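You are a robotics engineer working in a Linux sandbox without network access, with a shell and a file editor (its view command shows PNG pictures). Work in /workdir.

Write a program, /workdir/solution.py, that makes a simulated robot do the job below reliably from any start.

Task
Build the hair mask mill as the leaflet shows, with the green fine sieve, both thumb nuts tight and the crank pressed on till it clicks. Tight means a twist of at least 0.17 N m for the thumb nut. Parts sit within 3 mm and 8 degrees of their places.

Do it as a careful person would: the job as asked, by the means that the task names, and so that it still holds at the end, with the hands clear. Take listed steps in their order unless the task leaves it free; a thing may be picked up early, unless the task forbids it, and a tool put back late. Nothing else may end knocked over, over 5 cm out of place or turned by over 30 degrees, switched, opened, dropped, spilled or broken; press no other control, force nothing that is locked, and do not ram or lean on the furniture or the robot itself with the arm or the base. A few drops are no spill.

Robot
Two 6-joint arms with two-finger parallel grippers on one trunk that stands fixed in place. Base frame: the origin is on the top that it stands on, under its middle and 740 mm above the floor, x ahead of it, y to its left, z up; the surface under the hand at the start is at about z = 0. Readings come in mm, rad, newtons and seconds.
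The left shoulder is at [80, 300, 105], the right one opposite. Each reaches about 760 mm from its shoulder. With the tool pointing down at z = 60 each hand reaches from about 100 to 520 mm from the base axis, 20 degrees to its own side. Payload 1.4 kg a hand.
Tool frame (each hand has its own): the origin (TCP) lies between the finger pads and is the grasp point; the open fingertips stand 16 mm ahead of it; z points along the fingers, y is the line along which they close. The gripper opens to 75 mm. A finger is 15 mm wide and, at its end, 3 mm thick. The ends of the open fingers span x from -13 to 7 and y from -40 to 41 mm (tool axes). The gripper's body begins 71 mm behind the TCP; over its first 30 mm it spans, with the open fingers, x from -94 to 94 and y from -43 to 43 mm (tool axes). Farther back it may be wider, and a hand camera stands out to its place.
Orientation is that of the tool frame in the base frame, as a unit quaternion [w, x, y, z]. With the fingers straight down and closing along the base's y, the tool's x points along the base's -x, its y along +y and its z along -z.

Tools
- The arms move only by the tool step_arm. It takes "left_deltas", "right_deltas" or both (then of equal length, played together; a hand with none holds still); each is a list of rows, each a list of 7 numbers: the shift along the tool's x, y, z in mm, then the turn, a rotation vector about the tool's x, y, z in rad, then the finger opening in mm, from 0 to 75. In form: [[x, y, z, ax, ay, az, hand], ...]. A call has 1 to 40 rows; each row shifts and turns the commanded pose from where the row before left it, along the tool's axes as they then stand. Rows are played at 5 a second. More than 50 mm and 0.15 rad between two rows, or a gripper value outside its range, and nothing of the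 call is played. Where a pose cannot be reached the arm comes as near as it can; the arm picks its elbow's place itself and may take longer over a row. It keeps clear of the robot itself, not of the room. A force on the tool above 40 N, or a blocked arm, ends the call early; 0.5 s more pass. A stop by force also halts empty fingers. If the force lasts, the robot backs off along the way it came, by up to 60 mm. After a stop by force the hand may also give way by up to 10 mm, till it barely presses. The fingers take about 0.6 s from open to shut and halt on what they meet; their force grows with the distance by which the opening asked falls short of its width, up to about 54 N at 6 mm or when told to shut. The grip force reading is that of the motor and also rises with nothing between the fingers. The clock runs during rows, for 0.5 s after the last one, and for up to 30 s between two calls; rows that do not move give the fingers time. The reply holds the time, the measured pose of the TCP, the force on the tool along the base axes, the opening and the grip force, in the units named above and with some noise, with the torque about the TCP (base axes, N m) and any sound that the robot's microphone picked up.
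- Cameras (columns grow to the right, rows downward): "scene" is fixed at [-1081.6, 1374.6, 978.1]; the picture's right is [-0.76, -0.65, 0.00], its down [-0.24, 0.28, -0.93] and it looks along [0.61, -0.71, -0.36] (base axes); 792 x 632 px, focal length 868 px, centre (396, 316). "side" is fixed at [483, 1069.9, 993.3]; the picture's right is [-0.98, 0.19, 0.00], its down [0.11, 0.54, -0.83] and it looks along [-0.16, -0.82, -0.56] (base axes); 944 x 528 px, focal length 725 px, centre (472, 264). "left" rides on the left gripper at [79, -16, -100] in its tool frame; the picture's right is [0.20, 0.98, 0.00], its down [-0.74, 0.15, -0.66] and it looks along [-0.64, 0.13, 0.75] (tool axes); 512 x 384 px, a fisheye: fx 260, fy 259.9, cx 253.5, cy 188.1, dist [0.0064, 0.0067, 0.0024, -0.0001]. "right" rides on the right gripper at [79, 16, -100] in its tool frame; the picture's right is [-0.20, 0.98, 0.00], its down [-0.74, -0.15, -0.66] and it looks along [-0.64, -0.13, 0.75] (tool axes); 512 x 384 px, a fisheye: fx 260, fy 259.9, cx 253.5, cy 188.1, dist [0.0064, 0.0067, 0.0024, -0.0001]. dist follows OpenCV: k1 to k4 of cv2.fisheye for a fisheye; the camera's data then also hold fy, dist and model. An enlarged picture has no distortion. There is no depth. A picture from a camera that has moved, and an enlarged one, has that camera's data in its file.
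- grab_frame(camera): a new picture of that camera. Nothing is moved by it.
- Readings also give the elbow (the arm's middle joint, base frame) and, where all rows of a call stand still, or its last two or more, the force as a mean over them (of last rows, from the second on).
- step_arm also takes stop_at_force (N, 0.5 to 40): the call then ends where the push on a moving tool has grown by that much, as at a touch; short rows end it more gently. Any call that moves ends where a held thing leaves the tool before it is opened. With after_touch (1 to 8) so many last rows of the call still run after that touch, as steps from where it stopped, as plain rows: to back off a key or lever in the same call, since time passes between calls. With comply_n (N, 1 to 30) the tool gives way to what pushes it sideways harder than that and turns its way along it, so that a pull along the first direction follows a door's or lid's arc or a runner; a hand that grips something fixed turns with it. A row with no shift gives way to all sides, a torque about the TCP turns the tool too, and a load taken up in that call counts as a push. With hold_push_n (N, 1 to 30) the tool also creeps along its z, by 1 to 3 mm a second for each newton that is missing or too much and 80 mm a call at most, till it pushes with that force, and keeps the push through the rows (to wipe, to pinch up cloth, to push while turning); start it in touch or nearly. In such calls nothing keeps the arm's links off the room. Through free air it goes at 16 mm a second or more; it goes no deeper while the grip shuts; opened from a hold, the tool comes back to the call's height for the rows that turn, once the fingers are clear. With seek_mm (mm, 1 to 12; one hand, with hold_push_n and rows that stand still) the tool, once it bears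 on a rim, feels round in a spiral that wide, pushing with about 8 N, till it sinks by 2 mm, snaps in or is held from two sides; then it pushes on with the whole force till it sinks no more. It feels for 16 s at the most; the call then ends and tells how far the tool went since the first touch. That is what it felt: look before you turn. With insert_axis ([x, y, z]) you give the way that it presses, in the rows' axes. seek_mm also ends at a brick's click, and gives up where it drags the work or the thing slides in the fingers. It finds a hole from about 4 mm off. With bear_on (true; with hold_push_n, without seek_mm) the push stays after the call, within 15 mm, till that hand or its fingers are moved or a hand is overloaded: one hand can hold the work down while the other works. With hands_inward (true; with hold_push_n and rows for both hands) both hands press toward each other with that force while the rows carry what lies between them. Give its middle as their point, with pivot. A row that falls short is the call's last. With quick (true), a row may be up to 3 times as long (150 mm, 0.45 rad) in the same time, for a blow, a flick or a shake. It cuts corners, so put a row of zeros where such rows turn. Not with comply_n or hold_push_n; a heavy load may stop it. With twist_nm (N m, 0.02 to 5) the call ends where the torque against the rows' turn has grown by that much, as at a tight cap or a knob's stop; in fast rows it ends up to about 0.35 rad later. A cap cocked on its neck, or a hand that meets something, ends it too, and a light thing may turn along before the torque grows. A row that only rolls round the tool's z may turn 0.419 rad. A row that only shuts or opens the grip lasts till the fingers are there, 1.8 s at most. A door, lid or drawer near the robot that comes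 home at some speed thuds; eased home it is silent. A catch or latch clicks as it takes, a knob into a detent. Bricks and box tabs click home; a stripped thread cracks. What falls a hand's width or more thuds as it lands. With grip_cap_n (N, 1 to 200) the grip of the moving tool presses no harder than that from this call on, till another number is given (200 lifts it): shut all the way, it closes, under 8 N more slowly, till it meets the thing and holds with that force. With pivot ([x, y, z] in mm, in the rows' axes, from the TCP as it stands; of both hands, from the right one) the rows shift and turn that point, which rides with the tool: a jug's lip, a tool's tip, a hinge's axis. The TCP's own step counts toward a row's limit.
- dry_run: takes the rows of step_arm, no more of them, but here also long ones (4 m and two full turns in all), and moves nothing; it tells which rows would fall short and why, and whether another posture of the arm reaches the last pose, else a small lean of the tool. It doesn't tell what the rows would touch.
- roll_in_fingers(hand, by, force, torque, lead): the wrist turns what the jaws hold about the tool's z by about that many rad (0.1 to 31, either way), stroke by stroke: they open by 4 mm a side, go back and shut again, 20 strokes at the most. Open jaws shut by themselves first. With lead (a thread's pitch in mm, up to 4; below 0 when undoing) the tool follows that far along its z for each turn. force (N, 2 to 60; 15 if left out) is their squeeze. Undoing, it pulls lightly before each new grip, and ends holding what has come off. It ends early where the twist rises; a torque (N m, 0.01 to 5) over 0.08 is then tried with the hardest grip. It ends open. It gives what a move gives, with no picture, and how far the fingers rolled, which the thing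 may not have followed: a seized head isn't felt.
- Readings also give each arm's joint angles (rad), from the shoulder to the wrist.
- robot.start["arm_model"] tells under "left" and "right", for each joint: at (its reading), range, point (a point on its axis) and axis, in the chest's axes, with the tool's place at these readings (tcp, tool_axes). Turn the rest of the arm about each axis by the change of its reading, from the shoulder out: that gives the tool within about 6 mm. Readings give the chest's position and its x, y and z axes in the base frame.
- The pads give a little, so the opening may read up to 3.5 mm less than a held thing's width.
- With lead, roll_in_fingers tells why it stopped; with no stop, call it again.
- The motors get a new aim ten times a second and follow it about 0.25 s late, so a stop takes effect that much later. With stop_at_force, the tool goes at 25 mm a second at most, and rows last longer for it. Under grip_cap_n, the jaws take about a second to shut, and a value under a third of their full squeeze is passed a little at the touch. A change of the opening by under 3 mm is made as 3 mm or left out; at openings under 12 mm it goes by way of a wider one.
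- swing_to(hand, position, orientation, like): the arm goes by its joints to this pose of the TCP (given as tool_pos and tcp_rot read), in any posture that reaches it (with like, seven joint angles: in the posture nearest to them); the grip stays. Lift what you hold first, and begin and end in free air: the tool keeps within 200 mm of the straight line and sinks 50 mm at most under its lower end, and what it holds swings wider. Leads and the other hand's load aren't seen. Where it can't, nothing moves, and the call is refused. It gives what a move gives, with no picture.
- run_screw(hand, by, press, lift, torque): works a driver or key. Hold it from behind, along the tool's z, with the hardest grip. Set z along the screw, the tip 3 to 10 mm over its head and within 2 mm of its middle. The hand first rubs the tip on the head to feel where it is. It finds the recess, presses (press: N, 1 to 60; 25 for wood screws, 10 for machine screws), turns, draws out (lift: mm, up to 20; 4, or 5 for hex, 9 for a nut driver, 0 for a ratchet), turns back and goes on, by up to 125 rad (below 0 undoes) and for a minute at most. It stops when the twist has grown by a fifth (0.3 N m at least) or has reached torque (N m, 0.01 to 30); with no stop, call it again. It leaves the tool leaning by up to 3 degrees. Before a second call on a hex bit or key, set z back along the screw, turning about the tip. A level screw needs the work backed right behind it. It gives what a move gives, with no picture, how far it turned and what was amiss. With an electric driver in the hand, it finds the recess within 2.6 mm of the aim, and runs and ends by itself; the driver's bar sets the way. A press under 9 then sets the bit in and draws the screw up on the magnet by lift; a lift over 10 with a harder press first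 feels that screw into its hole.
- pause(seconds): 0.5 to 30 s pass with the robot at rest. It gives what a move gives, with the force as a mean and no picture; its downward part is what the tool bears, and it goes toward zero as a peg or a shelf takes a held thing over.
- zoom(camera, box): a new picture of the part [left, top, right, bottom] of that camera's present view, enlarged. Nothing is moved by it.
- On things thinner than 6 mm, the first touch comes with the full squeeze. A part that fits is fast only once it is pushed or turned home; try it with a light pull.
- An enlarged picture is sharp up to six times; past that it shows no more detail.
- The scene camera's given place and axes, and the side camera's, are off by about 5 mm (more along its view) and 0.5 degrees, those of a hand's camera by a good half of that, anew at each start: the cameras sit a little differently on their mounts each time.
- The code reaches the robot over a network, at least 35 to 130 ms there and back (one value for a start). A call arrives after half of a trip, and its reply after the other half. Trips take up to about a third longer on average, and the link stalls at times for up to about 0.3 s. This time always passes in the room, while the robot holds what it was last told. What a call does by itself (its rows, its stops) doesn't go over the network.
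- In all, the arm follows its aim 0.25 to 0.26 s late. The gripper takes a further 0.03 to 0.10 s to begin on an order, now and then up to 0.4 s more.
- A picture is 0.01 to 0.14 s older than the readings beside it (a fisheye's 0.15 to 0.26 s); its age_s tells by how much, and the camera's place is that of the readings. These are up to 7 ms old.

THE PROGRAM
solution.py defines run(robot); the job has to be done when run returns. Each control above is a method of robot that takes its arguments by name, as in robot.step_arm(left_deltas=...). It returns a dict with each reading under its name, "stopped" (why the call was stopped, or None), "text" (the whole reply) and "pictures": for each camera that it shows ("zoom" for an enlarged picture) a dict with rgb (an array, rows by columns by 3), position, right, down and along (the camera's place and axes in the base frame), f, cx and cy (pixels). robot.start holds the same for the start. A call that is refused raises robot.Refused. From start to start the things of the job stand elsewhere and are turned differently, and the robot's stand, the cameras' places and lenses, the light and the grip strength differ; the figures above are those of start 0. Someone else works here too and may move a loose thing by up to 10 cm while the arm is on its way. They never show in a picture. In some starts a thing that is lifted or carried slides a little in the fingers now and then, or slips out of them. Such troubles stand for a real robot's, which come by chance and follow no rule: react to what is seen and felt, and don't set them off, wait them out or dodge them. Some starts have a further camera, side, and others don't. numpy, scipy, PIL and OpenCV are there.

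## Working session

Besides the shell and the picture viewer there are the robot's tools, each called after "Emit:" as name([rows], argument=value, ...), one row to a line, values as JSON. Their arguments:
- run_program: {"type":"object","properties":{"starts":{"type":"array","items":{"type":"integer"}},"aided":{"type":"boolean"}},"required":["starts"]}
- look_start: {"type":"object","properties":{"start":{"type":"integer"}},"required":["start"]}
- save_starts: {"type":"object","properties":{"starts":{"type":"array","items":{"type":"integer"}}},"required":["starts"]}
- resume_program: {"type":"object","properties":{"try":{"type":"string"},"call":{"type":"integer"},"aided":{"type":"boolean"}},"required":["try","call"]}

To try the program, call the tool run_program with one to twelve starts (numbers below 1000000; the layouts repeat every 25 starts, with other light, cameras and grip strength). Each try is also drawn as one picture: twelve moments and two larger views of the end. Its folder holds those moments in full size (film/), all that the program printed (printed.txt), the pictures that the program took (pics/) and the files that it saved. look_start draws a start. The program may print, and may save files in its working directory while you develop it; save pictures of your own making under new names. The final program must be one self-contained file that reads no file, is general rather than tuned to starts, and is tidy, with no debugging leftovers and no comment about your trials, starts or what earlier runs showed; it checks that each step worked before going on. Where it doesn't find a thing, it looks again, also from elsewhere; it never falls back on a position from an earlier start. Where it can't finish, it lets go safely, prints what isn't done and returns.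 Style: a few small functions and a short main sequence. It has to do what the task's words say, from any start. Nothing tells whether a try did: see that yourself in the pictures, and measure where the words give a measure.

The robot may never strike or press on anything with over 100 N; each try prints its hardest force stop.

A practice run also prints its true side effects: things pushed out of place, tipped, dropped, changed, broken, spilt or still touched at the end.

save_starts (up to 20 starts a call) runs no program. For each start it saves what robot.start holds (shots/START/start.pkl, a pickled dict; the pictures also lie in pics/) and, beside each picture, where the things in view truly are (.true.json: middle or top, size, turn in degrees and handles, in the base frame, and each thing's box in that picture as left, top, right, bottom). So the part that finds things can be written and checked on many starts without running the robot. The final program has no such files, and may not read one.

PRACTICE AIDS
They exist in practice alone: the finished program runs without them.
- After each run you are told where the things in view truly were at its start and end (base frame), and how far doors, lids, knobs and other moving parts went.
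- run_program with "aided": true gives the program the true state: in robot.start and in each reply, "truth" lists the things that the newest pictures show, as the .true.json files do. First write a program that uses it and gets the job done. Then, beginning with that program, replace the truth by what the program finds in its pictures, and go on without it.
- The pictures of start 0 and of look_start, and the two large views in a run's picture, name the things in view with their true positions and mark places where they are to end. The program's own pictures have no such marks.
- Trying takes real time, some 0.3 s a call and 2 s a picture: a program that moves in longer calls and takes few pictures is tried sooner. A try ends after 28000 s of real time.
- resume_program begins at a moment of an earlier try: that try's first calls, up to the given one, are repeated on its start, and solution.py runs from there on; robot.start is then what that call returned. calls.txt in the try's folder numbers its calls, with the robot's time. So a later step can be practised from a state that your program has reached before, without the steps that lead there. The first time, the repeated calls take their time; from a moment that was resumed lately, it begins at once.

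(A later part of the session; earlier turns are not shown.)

View /workdir/runs/031_start201/film.png

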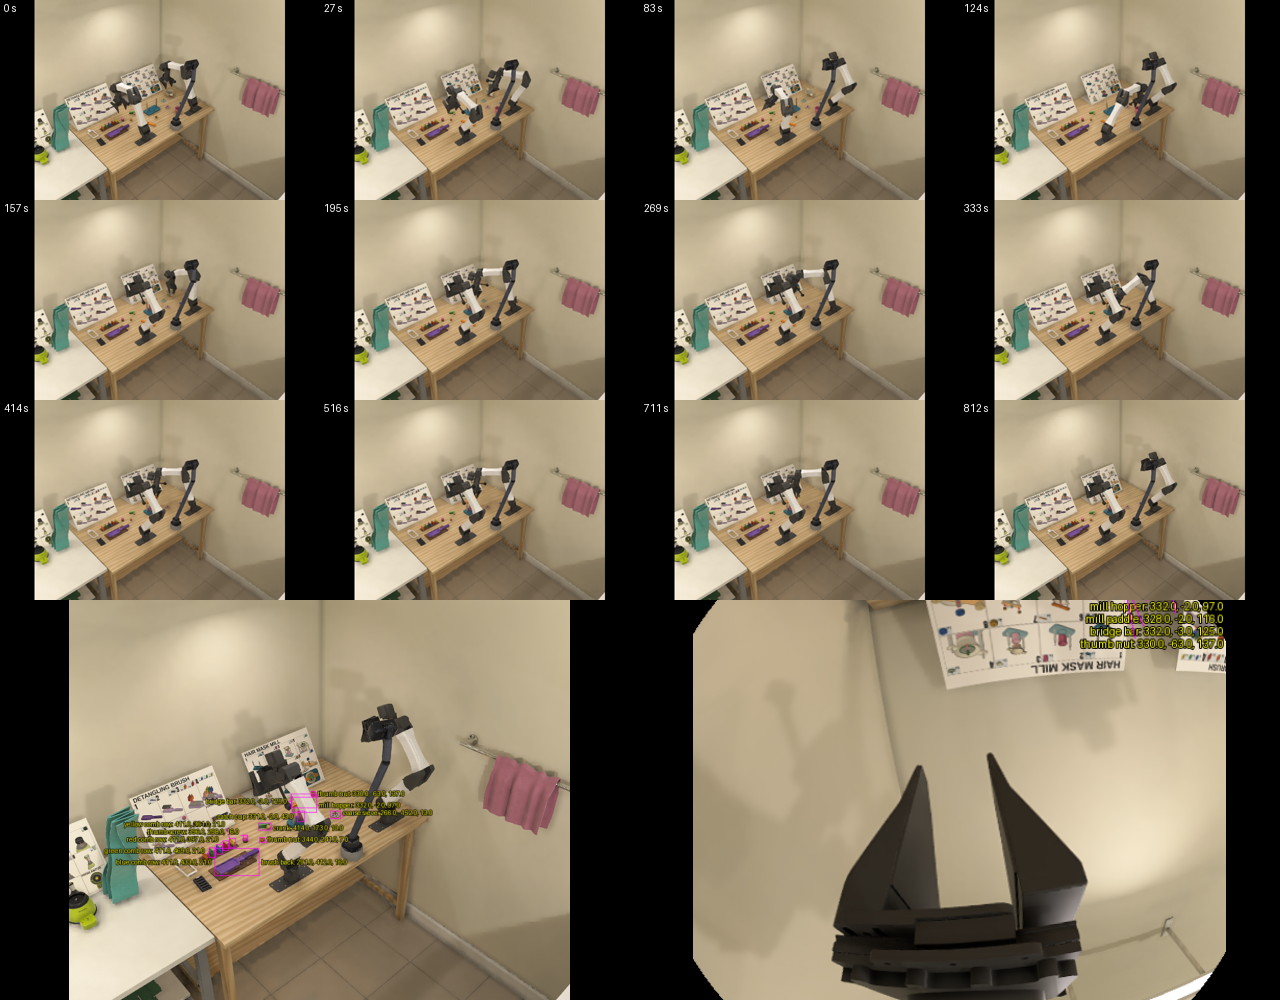

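```bash
cd /workdir; cat cfg.json; wc -l src/*.py; cat src/8_skills.py
```

```text
{"skip":1,"keep":0}
  191 src/1_geometry.py
  108 src/2_shapes.py
  142 src/3_camera.py
   47 src/4_filter.py
  261 src/5_arm.py
  228 src/6_scene.py
  219 src/7_planning.py
  321 src/8_skills.py
  104 src/9_main.py
 1621 total
# ---------------------------------------------------------------- moving and looking

VIEWS = np.array([[-.05, -.24, 1.72, 1.37, .66, .82], [.82, .1, 1.07, 1.3, .45, 1.46], [.71, -.02, 1.78, .41, .46, 1.89],
                  [-.14, -.06, 1.73, 1.24, .58, 1.93], [.42, -.36, 1.98, 1.38, .56, 1.92],
                  [.16, -.81, 2.09, 1.08, -.49, 1.7], [.38, -.18, 1.92, 1.39, -.81, -1.7]])
WORKPLACE = np.array([300., -100, 0])
FREE, EMPTY = 1e3, 2.5
NUDGED = spread(4, 4, .2, .15, .15, 6)
PITCH, TIGHT, NUT_OPENING = 1., .26, 33
SLID = spread(2.5, 2.5, 2.5, 5, 5, 5)
PROBES = [(0, 0), (0, 0), (1.7, 0), (-1.7, 0), (0, 1.7), (0, -1.7)]


def park(scene, arm):
    if norm(arm.q - PARKED) > .1:
        arm.follow(Space(scene, arm).route(PARKED, arm.opening))


def travel(scene, arm, goal, opening=None):
    """Go through free air to some joint angles, after the other arm has made room."""
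    if goal is None:
        raise Trouble(f"the {arm.name} arm cannot reach that far")
    park(scene, scene.arms[arm is scene.arms[0]])
    arm.follow(Space(scene, arm).route(goal, max(arm.opening, opening or 0)), opening)


def admissible(scene, part, hold):
    """Whether the robot would let an arm come down to a hold and stir there without meeting itself."""
    arm, tool = hold.arm, hold.pose @ hold.grip.tool
    park(scene, scene.arms[arm is scene.arms[0]])
    top, q = (arm.reach(shift(z=z) @ tool) for z in (headroom(part, hold.pose, hold.grip), 0))
    stirs = q + 1.5 * DEG * np.r_[np.eye(6)[:4], -np.eye(6)[:4]]
    return arm.allows([*(np.r_[a[0], PARKED[1:4], a[4:]] for a in (arm.q, q)), top, *stirs], hold.grip.opening)


def choose(scene, part):
    """The best plan for a part that the robot admits, or None."""
    for _ in range(40):
        holds = plan(scene, part)
        barred = [hold for hold in holds or () if not admissible(scene, part, hold)]
        if not barred:
            return holds
        scene.shunned += [(hold.arm, hold.pose @ hold.grip.tool, 10) for hold in barred]


def views(scene):
    return [(arm, view * [-arm.side, 1, 1, 1, -arm.side, -arm.side]) for arm in scene.arms for view in VIEWS]


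def survey(scene):
    """Find all parts and map the room."""
    pictures = []
    for arm in scene.arms[::-1]:
        arm.follow([arm.q - .35 * SHOULDER, RAISED])
        scene.meet_fingers(arm.zoom([150, 110, 370, 260]))
    for arm in scene.arms:
        for view in (view for other, view in views(scene) if other is arm):
            arm.follow([view], 0)
            pictures.append(arm.picture())
        arm.follow([PARKED])
    scene.balance(pictures)
    for part in scene.parts:
        scene.find(part, pictures)
    scene.carve(pictures)


def search(scene, part, near):
    """Look for a part from one viewpoint after another, those that show a place best first."""
    def remoteness(entry):
        X = apply(inv(entry[0].camera(scene.belief.x, entry[1])), near)
        return norm(X) * (1 + 2 * (1 - unit(X)[2])) + 150 * (norm(entry[0].q - PARKED) < .1)

    pictures = []
    for arm, view in sorted(views(scene), key=remoteness):
        travel(scene, arm, view, 0)
        pictures.append(arm.picture())
        if len(pictures) in (2, 4, 8, 14) and scene.find(part, pictures):
            return scene.carve(pictures)
    raise Trouble(f"the {part.kind.name} was not found")


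def look(arm, part, *more):
    """A plain picture, and one enlarged round a part and some more points."""
    return [arm.picture(), arm.picture(np.vstack([apply(part.pose(), part.shape.points), *more]))]


def spot(scene, arm, part):
    """Look closely at a part that is to be picked up, and give up if it is not where it was."""
    before, pictures = part.pose(), look(arm, part)
    if len(part.kind.rests) > 1 or not scene.observe(part, pictures, jump=NUDGED):
        scene.find(part, pictures)
    if part.place is None or part.gap(part.pose(), before) > 15:
        raise Trouble(f"the {part.kind.name} is not where it was")


# ---------------------------------------------------------------- handling

def gripping(part, hold, rise=0.):
    """The tool's pose for a hold on a part where it is now, or straight over it."""
    return shift(z=rise) @ part.twin(part.pose(), hold.pose) @ hold.grip.tool


def grasp(scene, part, hold):
    """Sink the open fingers round a part and shut them."""
    arm, grip = hold.arm, hold.grip
    arm.glide(gripping(part, hold))
    arm.settle(gripping(part, hold), [0, 0, FINGERTIP - 4], np.array([1, 1, 1, 25, 25, 25]), 1.5)
    arm.grip(0, grip_cap_n=part.kind.squeeze)
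    if not -4.5 < arm.width - grip.width < 2.5:
        raise Trouble(f"the fingers missed the {part.kind.name}")
    held, arm.sounds = inv(part.pose()) @ gripping(part, hold), []
    part.hand_over(arm, spread(.7, 2, .7, 2, 2, 2))
    scene.belief.insist(lambda x: inv(arm.pose(x)) @ part.pose(x) @ held, part.slots, spread(FREE, .3, FREE, .7, FREE, .7))


def pick(scene, part, hold):
    """Take a part from the table."""
    arm, rise = hold.arm, headroom(part, hold.pose, hold.grip)
    travel(scene, arm, arm.reach(gripping(part, hold, rise)), hold.grip.opening)
    spot(scene, arm, part)
    arm.glide(gripping(part, hold, rise - 5), gripping(part, hold, 6))
    if not scene.observe(part, look(arm, part), jump=NUDGED):
        raise Trouble(f"the {part.kind.name} is no longer between the fingers")
    grasp(scene, part, hold)
    arm.rise(20)
    watch(scene, part, look(arm, part))


def watch(scene, part, pictures):
    """See how a part sits in the fingers."""
    if part.parent.width < EMPTY:
        raise Trouble(f"the {part.kind.name} has slipped out of the fingers")
    scene.belief.loosen(part.own, spread(.15, .05, .15, .1, .4, .1))
    scene.observe(part, pictures, jump=SLID) or scene.observe(part, pictures, jump=3 * SLID)


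def watch_stand(scene, pictures):
    """See where the stand is, by itself and by what is on it."""
    if not any([scene.observe(part, pictures, jump=NUDGED if part is scene.stand else None) for part in scene.mounted()]):
        scene.find(scene.stand, pictures)
        raise Trouble("the stand is not where it was")


def carrying(part, pose):
    """The tool's pose that brings a held part to a pose."""
    return pose @ inv(part.pose()) @ part.parent.pose()


def let_go(part, hold, parent, sigmas):
    """Open the fingers and rise clear of the part."""
    arm = hold.arm
    arm.grip(hold.grip.opening)
    part.hand_over(parent, sigmas)
    arm.rise(headroom(part, hold.pose, hold.grip))


def set_down(scene, part, hold):
    """Put a held part on the table."""
    arm = hold.arm
    pose = matching(part, hold.pose, hold)
    travel(scene, arm, arm.reach(carrying(part, shift(z=25) @ pose)))
    watch(scene, part, look(arm, part))
    arm.glide(carrying(part, shift(z=-2) @ pose))
    let_go(part, hold, None, NUDGED)
    pose = part.pose() @ inv(hold.grip.tilt) if upright(pose) and hold.grip.tilt is not None else part.pose()
    rest = resting(part, pose)
    pose = pose @ inv(rest)
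    part.put(None, shift(*pose[:2, 3]) @ turn("z", np.arctan2(pose[1, 0], pose[0, 0])) @ rest, ON_TABLE)


def matching(part, pose, hold):
    """Of the poses that look the same as a pose, the one that has the tool as planned."""
    return part.twin(pose, hold.pose @ hold.grip.tool @ inv(hold.arm.pose()) @ part.pose())


def line_up(scene, part, hold, mouth, guide, tolerance, probe):
    """Bring a held part just over a mouth, so that the shoulder alone can sink it in. Gives that way down."""
    arm, stand = hold.arm, scene.stand
    for attempt in range(6):
        pictures = look(arm, part, apply(over_seat(scene, part, hold, mouth), part.shape.points))
        watch(scene, part, pictures)
        watch_stand(scene, pictures)
        pose = over_seat(scene, part, hold, mouth)
        if guide is not stand:
            axis = guide.pose()
            pose[:2, 3] = apply(axis, [0, 0, pose[2, 3] - axis[2, 3]])[:2]
        q, nose = arm.reach(carrying(part, shift(*probe) @ pose)), (inv(arm.pose()) @ part.pose())[:3, 3]
        if q is None:
            raise Trouble(f"the {part.kind.name} cannot be brought to its seat")
        down = SHOULDER / norm(pose[:2, 3] - arm.frames(scene.belief.x, q)[0, :2, 3])
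        goal = arm.pose(None, q - HOVER * down)
        weights = np.array([1, 1, .3, 12, 12, {0: 5, 2: 50}.get(part.kind.folds, 15)])
        if arm.miss(goal, nose, weights) < tolerance * (1.3 + .15 * attempt):
            break
        if arm.miss(goal, nose, weights) > 3:
            arm.glide(goal)
        arm.settle(goal, nose, weights, tolerance)
    return down


def over_seat(scene, part, hold, rise):
    """A held part's pose at a height over its seat."""
    return matching(part, scene.stand.pose() @ shift(z=rise) @ hold.seat, hold)


def height(scene, part, seat):
    """How far a part is above its seat."""
    return (inv(scene.stand.pose() @ seat) @ part.pose())[2, 3]


def thread(scene, part, hold, mouth, guide, tolerance):
    """Lower a held part through a mouth; where it catches on the rim, lift it and try anew, then a little aside."""
    arm, depth = hold.arm, min(mouth - part.kind.proud + 1, 8)
    for probe in PROBES:
        down = line_up(scene, part, hold, mouth, guide, tolerance, probe)
        goal = arm.q + down * (height(scene, part, hold.seat) - mouth + depth)
        arm.follow([goal], speed=.02, learn=False)
        if (goal - arm.q) @ SHOULDER > .3 * DEG:
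            arm.nudge((goal - arm.q) * SHOULDER)
        pictures = look(arm, part)
        watch(scene, part, pictures)
        watch_stand(scene, pictures)
        if height(scene, part, hold.seat) < mouth - 2.5:
            return
        arm.follow([arm.q - down * (HOVER + 2)], learn=False)
    raise Trouble(f"the {part.kind.name} does not go on")


def fit_on(scene, part, hold):
    """Bring a held part over the stand and in through its mouths."""
    arm, entry = hold.arm, max(part.kind.mouths[0][0], 125 - hold.seat[2, 3]) + 15
    travel(scene, arm, arm.reach(carrying(part, over_seat(scene, part, hold, entry))))
    pictures = look(arm, part, apply(scene.stand.pose(), box((-POST_X, POST_X), [0], [STUD_TOP])))
    watch(scene, part, pictures)
    watch_stand(scene, pictures)
    for mouth, name, tolerance in part.kind.mouths:
        arm.glide(carrying(part, over_seat(scene, part, hold, mouth + HOVER + 2)))
        thread(scene, part, hold, mouth, next(other for other in scene.parts if other.kind.name == name), tolerance)


def lower_home(scene, part, hold):
    """Lower a part that is on its guide the rest of the way, and let it go."""
    arm = hold.arm

    def left():
        return height(scene, part, hold.seat) - part.kind.proud

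    if left() > 1:
        pose = over_seat(scene, part, hold, 0)
        pose[:3, 3] = part.pose()[:3, 3] - [0, 0, left() + 1]
        arm.glide(carrying(part, pose), speed=.03, learn=False)
    if part.kind.snaps:
        return press_home(scene, part, hold)
    if left() > 4:
        arm.press(6)
    if left() > 4:
        raise Trouble(f"the {part.kind.name} does not go down")
    let_go(part, hold, scene.stand, NUDGED)
    if not seated(scene, arm, part, hold.seat):
        raise Trouble(f"the {part.kind.name} does not sit on its seat")


def press_home(scene, part, hold):
    """Press a held part on, harder and harder, until it clicks, and let it go."""
    for force in (7, 13, 18, 23, 28, 32):
        hold.arm.press(force)
        if any("snap" in sound or "click" in sound for sound in hold.arm.sounds):
            let_go(part, hold, scene.stand, NUDGED)
            if not seated(scene, hold.arm, part, hold.seat):
                print(f"The {part.kind.name} has clicked, but was not seen to sit straight.")
            return
    hold.arm.relax()
    raise Trouble(f"the {part.kind.name} does not click")


def seated(scene, arm, part, seat):
    """Look whether a part sits on its seat, or as far above it as it goes by itself."""
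    proud = part.kind.proud
    place = part.twin(shift(z=proud) @ seat, inv(scene.stand.pose()) @ part.pose())
    part.put(scene.stand, place, spread(1.1, 1.1, .3 + .2 * proud, .6, .6, 3))
    scene.belief.loosen(scene.stand.own, spread(.7, .7, 0, 0, 0, .5))
    pictures = look(arm, part)
    for other in scene.mounted():
        if other is not part:
            scene.observe(other, pictures, jump=NUDGED if other is scene.stand else None)
    seen = scene.observe(part, pictures, jump=SLID, doubt=.12, least=part.kind.faintest)
    off = untwist(inv(part.twin(scene.stand.pose() @ place, part.pose())) @ part.pose())
    return seen and off[2] < 2 and norm(off[3:]) < (7 + proud) * DEG


def tighten(scene, nut, seat, hold, headings):
    """Run a nut down its stud, stroke by stroke, until it sits on the bar and twice resists a firm twist."""
    arm, grip, sweep = hold.arm, hold.grip, np.ptp(headings) / (2 * np.pi)

    def tool(heading, rise=0.):
        return shift(*nut.pose()[:3, 3]) @ shift(z=rise) @ turn("z", heading) @ grip.tool

    def measure():
        scene.belief.loosen(nut.own, spread(.05, .05, .3, .1, .1, 0))
        watch_stand(scene, look(arm, nut))
        return height(scene, nut, seat)

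    travel(scene, arm, arm.reach(tool(headings[-1], 26)), NUT_OPENING)
    heights, stops = [measure()], 0
    arm.glide(tool(headings[-1], 20), tool(headings[-1]))
    while len(heights) < 4 + 2 / sweep or heights[-1] < heights[-int(2 / sweep) - 3] - .7:
        arm.grip(0, grip_cap_n=48 if heights[-1] < 1.3 + sweep * PITCH else 22)
        if abs(arm.width - grip.width) > 3:
            raise Trouble("the fingers missed the thumb nut")
        path = [arm.reading(tool(a, PITCH * (a - headings[-1]) / (2 * np.pi) - .3)) for a in headings[::-1]]
        tight = arm.follow(path, ease=.1, learn=False, twist_nm=TIGHT)
        stops = stops + 1 if tight else 0
        if stops > 1 and heights[-1] < 1.5:
            return
        arm.grip(NUT_OPENING)
        nut.place = shift(z=-np.clip(heights[-1], 0, sweep * PITCH / 2)) @ nut.place
        now = np.arctan2(*(arm.pose() @ inv(grip.tool))[1::-1, 0])
        arm.follow([arm.reading(tool(a)) for a in headings if np.sin(a - now) > 0 or a == headings[-1] or not tight],
                   ease=.04, learn=False)
        heights.append(measure())
    raise Trouble("the thumb nut does not run down")
```

```bash
cd /workdir; cat src/9_main.py; cat src/5_arm.py
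```

```text
# ---------------------------------------------------------------- the job

def retry(step, *arguments):
    """Carry out a step, up to three times."""
    for left in (2, 1, 0):
        try:
            return step(*arguments)
        except Trouble as trouble:
            if not left:
                raise
            print(f"Trying again: {trouble}.")


def recover(scene, part, first, second):
    """After a mishap, get the part back to where it was picked, or note that it is lost, and free the hand."""
    arm = first.arm
    if part.parent is scene.stand:
        with contextlib.suppress(Trouble):
            grasp(scene, part, second)
    if part.parent is arm and arm.width > EMPTY:
        arm.rise(45)
        return set_down(scene, part, first)
    if part.parent is not None:
        part.parent = part.place = None
    with contextlib.suppress(Trouble):
        arm.grip(first.grip.opening)
        arm.rise(45)


def move(scene, part, first, second):
    """Pick a part and put it on a seat or on the table. Tells whether it sits on a seat."""
    hold = first
    try:
        pick(scene, part, first)
        hold = second
        if second.seat is None:
            set_down(scene, part, second)
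        else:
            fit_on(scene, part, second)
            lower_home(scene, part, second)
        return second.seat is not None
    except Trouble as trouble:
        print(f"Trying again: {trouble}.")
        if hold.arm.width > EMPTY or part.parent is None:
            scene.shunned.append((hold.arm, hold.pose @ hold.grip.tool, 8))
        retry(recover, scene, part, first, second)
        return False


def mount(scene, part):
    """Bring a part to a seat on the stand, if need be by way of other places on the table. Gives the seat."""
    near = WORKPLACE
    for _ in range(12):
        for thing in (scene.stand, part):
            if thing.place is None:
                retry(search, scene, thing, near)
        near, holds = part.pose()[:3, 3], choose(scene, part)
        if holds is None:
            part.place = None
        elif move(scene, part, *holds):
            return holds[1].seat
    raise Trouble(f"the {part.kind.name} could not be fitted")


def fasten(scene, nut, seat):
    """Tighten a nut; after a mishap the hand comes off it again."""
    if scene.stand.place is None:
        search(scene, scene.stand, WORKPLACE)
    hold, headings = longest_stroke(scene, nut)
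    try:
        tighten(scene, nut, seat, hold, headings)
    finally:
        hold.arm.grip(NUT_OPENING)
        hold.arm.rise(26)


def withdraw(scene, arm):
    """Put down what a hand still holds, and park it."""
    for part in scene.known():
        if part.parent is arm:
            with contextlib.suppress(Trouble):
                arm.glide(shift(z=-apply(part.pose(), part.shape.points)[:, 2].min()) @ arm.pose(), stop_at_force=15)
            arm.grip(arm.width + 15)
            part.hand_over(None, NUDGED)
            arm.rise(60)
    park(scene, arm)


def run(robot):
    scene = Scene(robot)
    todo = scene.parts[1:]
    try:
        retry(survey, scene)
        while todo:
            seat = mount(scene, todo[0])
            if todo[0].kind is THUMB_NUT:
                retry(fasten, scene, todo[0], seat)
            todo.pop(0)
    except (Trouble, robot.Refused) as trouble:
        print(f"Stopped: {trouble}.")
    for arm in scene.arms:
        with contextlib.suppress(Trouble):
            retry(withdraw, scene, arm)
    print(f"Not done: {', '.join(part.kind.name for part in todo)}." if todo else "The mill is built.")
# ---------------------------------------------------------------- arms
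# Joints: azimuth, shoulder, elbow, wrist pitch, wrist side and roll.

LIMITS = np.array([[-2.58, -1.536, .6, -1.536, -1.535, -2.059], [2.58, 2.059, 3.054, 1.536, 1.535, 2.059]])
FLANGE = turn("y", np.pi / 2) @ shift(44, 0, 166.3)
STIFFNESS = np.array([80, 80, 80, 40, 10, 10]) * 1e3
FRICTION = np.array([.42, 1.1, 1.05, .87, .8, .75]) * DEG
JOINT_ERROR = np.array([1, 1, 1, 3, 2, 2.5]) * DEG
JOINT_PLAY = np.array([.15, .2, .2, .2, .15, .15]) * DEG
BASE_ERROR = spread(8, 4, 4, .4, .6, .5)
MOUNT_ERROR = spread(1.8, 1.8, 4, .25, .25, .25)
SUBSETS = np.array(list(itertools.product((0, 1), repeat=6))[1:])


def links(side, q):
    """The frames of the upper arm, the forearm, the wrist and the tool."""
    upper = shift(60, 300 * side, 105) @ turn("z", q[0]) @ shift(20) @ turn("y", q[1])
    fore = upper @ shift(z=264) @ turn("y", q[2] - np.pi / 2)
    wrist = fore @ shift(245, 0, 60) @ turn("y", q[3])
    return upper, fore, wrist, wrist @ shift(74) @ turn("z", q[4]) @ turn("x", q[5]) @ FLANGE


def joints(side, tool):
    """The joint angles that put the tool at a pose, or None."""
    flange = tool @ inv(FLANGE)
    x, y, z = flange[:3, 3] - [60, 300 * side, 105]
    azimuth = np.arctan2(y, x)
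    M = turn("z", -azimuth) @ flange
    pitch = np.arctan2(-M[2, 0], M[0, 0])
    r, z = np.hypot(x, y) - 20 - 74 * np.cos(pitch), z + 74 * np.sin(pitch)
    forearm = np.hypot(245, 60)
    cosine = (r * r + z * z - 264 ** 2 - forearm ** 2) / (2 * 264 * forearm)
    if abs(cosine) > 1:
        return None
    bend = np.arccos(cosine)
    shoulder = np.arctan2(r, z) - np.arctan2(forearm * np.sin(bend), 264 + forearm * cosine)
    elbow = bend + np.arctan2(60, 245)
    return np.array([azimuth, shoulder, elbow, pitch - shoulder - elbow + np.pi / 2,
                     np.arcsin(np.clip(M[1, 0], -1, 1)), np.arctan2(-M[1, 2], M[1, 1])])


def leeway(q):
    """How far the joints are from their nearest limit."""
    return -1. if q is None else min((q - LIMITS[0]).min(), (LIMITS[1] - q).min())


def between(a, b, step):
    """Evenly spaced joint angles after a, up to b."""
    count = max(1, int(np.ceil(norm(b - a) / step)))
    return [a + (b - a) * k / count for k in range(1, count + 1)]


class Arm:
    """One arm as its motors see it, with a joint servo that works against the friction."""

    def __init__(self, robot, name, side, belief):
        self.robot, self.name, self.side, self.belief = robot, name, side, belief
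        self.errors = np.array([belief.add(e) for e in (JOINT_ERROR, JOINT_PLAY, BASE_ERROR, MOUNT_ERROR)])
        self.slots, self.seen_at = self.errors.ravel(), np.zeros(6)
        self.lag, self.kick = np.array([-FRICTION, FRICTION]), np.full((2, 6), .15 * DEG)
        self.sounds = []
        self.read(robot.start)
        self.opening = min(self.width, 75.)
        start = robot.start["pictures"][name]
        camera = shift(*start["position"])
        camera[:3, :3] = Rotation.from_matrix(np.c_[start["right"], start["down"], start["along"]]).as_matrix()
        self.mount, self.lens = inv(self.tool(self.q)) @ camera, Picture(start, self)
        self.reset_aim()

    def tool(self, q):
        """Where the motors believe the tool to be."""
        return links(self.side, q)[3]

    def base(self, x):
        return about((60, 300 * self.side, 0), twist(x[self.errors[2]]))

    def frames(self, x, q):
        """Where the links truly are at these readings."""
        return self.base(x) @ links(self.side, q + x[self.errors[0]] + x[self.errors[1]])

    def pose(self, x=None, q=None):
        return self.frames(self.belief.x if x is None else x, self.q if q is None else q)[3]

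    def camera(self, x, q=None):
        return self.pose(x, q) @ self.mount @ twist(x[self.errors[3]])

    def reading(self, tool):
        """The readings at which the tool truly has a pose, or None."""
        x = self.belief.x
        q = joints(self.side, inv(self.base(x)) @ tool)
        return None if q is None else q - x[self.errors[0]] - x[self.errors[1]]

    def reach(self, tool):
        """Like reading, but the tool leans outward where the wrist cannot bend or the elbow cannot stretch enough."""
        axis = unit(np.cross(tool[:3, 3] - [60, 300 * self.side, 0], [0, 0, 1]))

        def leaning(angle):
            q = self.reading(about(tool[:3, 3], twist([0, 0, 0, *axis * angle])) @ tool)
            return q, q is not None and min(q[2] - LIMITS[0, 2], LIMITS[1, 3] - q[3]) > 1.5 * DEG

        (q, enough), low, high = leaning(0), 0, 32 * DEG
        if not enough:
            while high - low > .3 * DEG:
                middle = (low + high) / 2
                low, high = (low, middle) if leaning(middle)[1] else (middle, high)
            q = leaning(high)[0]
        return q if leeway(q) > 0 else None

    def drift(self, q):
        """What is known of the joints' play fades as they move."""
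        self.belief.fade(self.errors[1], np.exp(-np.sqrt(norm(q - self.seen_at)) * 1.5), JOINT_PLAY)
        self.seen_at = q

    def read(self, reply):
        """Take the joint angles from the readings; the tool's position is the finest of them."""
        T = shift(*reply[self.name + "_tool_pos"])
        T[:3, :3] = Rotation.from_quat(np.roll(reply[self.name + "_tcp_rot"], -1)).as_matrix()
        self.angles = list(reply[self.name + "_joint angles"])
        q = (np.delete(self.angles, 2) - [0, 0, 0, 0, np.pi / 2, 0]) * [-self.side, 1, 1, 1, self.side, -self.side]
        weight = np.array([1, 1, 1, .01, .01, .01]) ** -1. * 10
        J = slopes(lambda v: untwist(inv(T) @ self.tool(v)) * weight, q)
        self.q = q - np.linalg.solve(J.T @ J + 1e6 * np.eye(6), J.T @ (untwist(inv(T) @ self.tool(q)) * weight))
        self.width = reply[self.name + "_gripper_width"]
        self.sounds += [str(reply["heard"])] if "heard" in reply else []
        self.drift(self.q)

    def reset_aim(self, *retreats):
        """Aim in absolute terms at the first retreat that is accepted, or stay; rows only count from the last aim."""
        for q in (*retreats, self.q):
            self.aim = np.clip(q, LIMITS[0] + DEG, LIMITS[1] - DEG)
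            T = self.tool(self.aim)
            orientation = np.roll(Rotation.from_matrix(T[:3, :3]).as_quat(), 1).tolist()
            with contextlib.suppress(self.robot.Refused):
                return self.read(self.robot.swing_to(hand=self.name, position=T[:3, 3].tolist(),
                                                     orientation=orientation, like=self.angles))

    def rows(self, path, opening):
        return [[*untwist(inv(self.tool(a)) @ self.tool(b)).tolist(), opening] for a, b in zip(path, path[1:])]

    def allows(self, corners, opening):
        """Whether the robot would let the arm go through some joint angles without meeting itself."""
        corners = [self.aim, *np.clip(corners, LIMITS[0] + DEG, LIMITS[1] - DEG)]
        step = max(.08, norm(np.diff(corners, axis=0), axis=1).sum() / (40 - len(corners)))
        path = [self.aim] + [q for a, b in zip(corners, corners[1:]) for q in between(a, b, step)]
        with contextlib.suppress(self.robot.Refused):
            return "fall short" not in self.robot.dry_run(**{self.name + "_deltas": self.rows(path, float(opening))})["text"]
        return True

    def send(self, aims, opening=None, **options):
        """Play joint aims, one to a row. Tells whether a twist that was asked for ended them."""
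        self.opening = self.opening if opening is None else float(np.clip(opening, 0, 75))
        path = [self.aim]
        for aim in np.clip(aims, LIMITS[0] + .2 * DEG, LIMITS[1] - .2 * DEG):
            row = self.rows([path[-1], aim], 0)[0]
            path += between(path[-1], aim, norm(aim - path[-1]) / max(norm(row[:3]) / 45, norm(row[3:]) / .14, .5) + 1e-9)
        for k in range(0, len(path) - 1, 40):
            reply = self.robot.step_arm(**{self.name + "_deltas": self.rows(path[k:k + 41], self.opening)}, **options)
            self.read(reply)
            self.aim = path[k:k + 41][-1]
            stopped = reply["stopped"] or "out of reach" in reply["text"] and "out of reach"
            if stopped and "torque grew" not in stopped:
                self.reset_aim(*path[:norm(path - self.q, axis=1).argmin()][-2:-5:-1])
                raise Trouble(f"the {self.name} arm was stopped: {stopped}")
            if "twist_nm" in options:
                self.reset_aim()
            if stopped:
                return True
        return False

    def lead(self, motion, least=.1 * DEG):
        """How far the aim has to be ahead of each joint for a motion; the middle of its play for none."""
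        return np.where(motion > least, self.lag[1], np.where(motion < -least, self.lag[0], self.lag.mean(0)))

    def follow(self, corners, opening=None, speed=.13, ease=.012, learn=True, **options):
        """Move through a list of joint angles, ease off at the end, and learn how far each joint trails."""
        if any(q is None for q in corners):
            raise Trouble(f"the {self.name} arm cannot reach that far")
        corners = np.array([self.q, *corners])
        marks = np.r_[0, np.cumsum(norm(np.diff(corners, axis=0), axis=1))]
        left = [0., ease]
        while left[-1] < marks[-1]:
            left.append(left[-1] + min(speed, ease + .6 * left[-1]))
        path = np.array([np.interp(marks[-1] - np.array(left[::-1]), marks, column) for column in corners.T]).T
        heading, aims = np.zeros(6), []
        for k in range(1, len(path)):
            ahead = path[min(k + 2, len(path) - 1)] - path[k - 1]
            heading = np.where(abs(ahead) > .1 * DEG, ahead, heading)
            aims.append(path[k] + self.lead(heading))
        resisted = self.send(aims + aims[-1:], opening, **options)
        if learn:
            short = np.clip(path[-1] - self.q, -.5 * DEG, .5 * DEG) * (heading != 0)
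            self.lag += np.where([heading < 0, heading > 0], .5, .2) * short
        return resisted

    def glide(self, *tools, **options):
        """Move the tool slowly along straight lines."""
        path = []
        for a, b in zip((self.pose(), *tools), tools):
            step = untwist(inv(a) @ b)
            count = int(max(norm(step[:3]) / 12, norm(step[3:]) / .1)) + 1
            path += [self.reach(a @ twist(step * k / count)) for k in range(1, count + 1)]
        self.follow(path, **{"speed": .05, **options})

    def rise(self, height):
        """Lift the tool straight up by a height, or as far as it goes."""
        tops = [shift(z=z) @ self.pose() for z in np.arange(height, 0, -5)]
        self.glide(*[top for top in tops if self.reach(top) is not None][:1])

    def nudge(self, step):
        """Move some joints a little with a short pulse; the friction then holds them."""
        goal, ways = self.q + step, np.array([step < 0, step > 0])
        pulse = goal + self.lead(step, 0) + np.sign(step) * (self.kick * ways).sum(0)
        self.send([pulse, pulse, goal + self.lag.mean(0)])
        self.kick += ways * .6 * np.clip(np.sign(step) * (goal - self.q), -.4 * DEG, .4 * DEG)

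    def error(self, q, goal, nose, weights):
        """How far a point that rides with the tool, and the tool's turn, are from where a goal pose has them."""
        T = self.pose(None, q)
        return np.r_[apply(T - goal, nose), untwist(T @ inv(goal))[3:]] * weights

    def miss(self, *target):
        return norm(self.error(self.q, *target))

    def settle(self, goal, nose, weights, tolerance):
        """Nudge the joints towards a goal pose, as few at a time as will do, since each one scatters."""
        for _ in range(16):
            miss = self.error(self.q, goal, nose, weights)
            if norm(miss) < tolerance:
                break
            J = slopes(lambda q: self.error(q, goal, nose, weights), self.q)
            steps = [-np.linalg.solve(M.T @ M + 400 * np.eye(6), M.T @ miss) for M in J * SUBSETS[:, None]]
            self.nudge(min(steps, key=lambda step: norm(miss + J @ step) ** 2 + norm(J * (step != 0) * .12 * DEG) ** 2
                           + 1e3 * (leeway(self.q + step) < min(DEG, leeway(self.q)))))

    def press(self, force):
        """Push straight down through the give of the joints."""
        J = slopes(lambda q: untwist(self.pose(None, q) @ inv(self.pose())), self.q)
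        J[:3] = slopes(lambda q: self.pose(None, q)[:3, 3], self.q)
        aim = self.q - J[2] * force / STIFFNESS + self.lead(np.linalg.solve(J, -np.eye(6)[2] * 2))
        self.send(between(self.aim, aim, .015) + [aim] * 2)

    def relax(self):
        """Aim at where the joints are."""
        self.send(between(self.aim, self.q + self.lag.mean(0), .04))

    def grip(self, opening, **options):
        """Move the fingers while the joints stay where they are."""
        self.relax()
        self.send([self.aim] * 2, opening, **options)

    def picture(self, points=None):
        """A plain picture, or an enlarged one round some points."""
        if points is None:
            return Picture(self.robot.grab_frame(camera=self.name)["pictures"][self.name], self)
        pixels = self.lens.project(apply(inv(self.camera(self.belief.x)), points))
        half = np.clip(np.ptp(pixels, axis=0).max() / 2 + 14, 44, 150)
        centre = np.clip((pixels.min(0) + pixels.max(0)) / 2, half, self.lens.size - half)
        return self.zoom(np.r_[centre - half, centre + half])

    def zoom(self, frame):
        return Picture(self.robot.zoom(camera=self.name, box=[int(v) for v in frame])["pictures"]["zoom"], self)
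```

```bash
cd /workdir; ls runs/031_start201; cat runs/031_start201/printed.txt; sed -n 295,345p runs/031_start201/calls.txt | cut -c1-260
```

```text
calls.txt
film
film.png
pics
printed.txt
solution.py
Trying again: the thumb nut does not run down.
Trying again: the fingers missed the thumb nut.
Stopped: the right arm was stopped: stopped in row 20 (right hand): the held thing left the tool; the commanded pose is now the measured one.
Not done: thumb nut, thumb nut, spacer ring, crank.
295 371.2 s step_arm
296 371.3 s grab_frame
297 371.4 s zoom
298 372.8 s dry_run
299 376.7 s step_arm
300 376.8 s grab_frame
301 376.9 s zoom
302 379.1 s step_arm
303 379.9 s step_arm
304 381.9 s step_arm
305 388.9 s step_arm
306 389.7 s swing_to
307 390.4 s step_arm
308 391.6 s step_arm
309 396.6 s step_arm
310 396.7 s grab_frame
311 396.8 s zoom
312 398.2 s step_arm
313 400.0 s step_arm
314 405.8 s step_arm
315 406.6 s swing_to
316 407.4 s step_arm
317 408.6 s step_arm
318 413.6 s step_arm
319 413.6 s grab_frame
320 413.7 s zoom
321 415.1 s step_arm
322 416.8 s step_arm
323 422.1 s step_arm
324 422.9 s swing_to
325 423.9 s step_arm
326 425.1 s step_arm
327 430.3 s step_arm
328 430.4 s grab_frame
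329 430.5 s zoom
330 431.8 s step_arm
331 433.6 s step_arm
332 440.3 s step_arm
333 441.1 s swing_to
334 441.9 s step_arm
335 443.1 s step_arm
336 448.1 s step_arm
337 448.1 s grab_frame
338 448.2 s zoom
339 449.7 s step_arm
340 451.6 s step_arm
341 456.8 s step_arm
342 457.6 s swing_to
343 458.4 s step_arm
344 459.6 s step_arm
345 464.6 s step_arm
```

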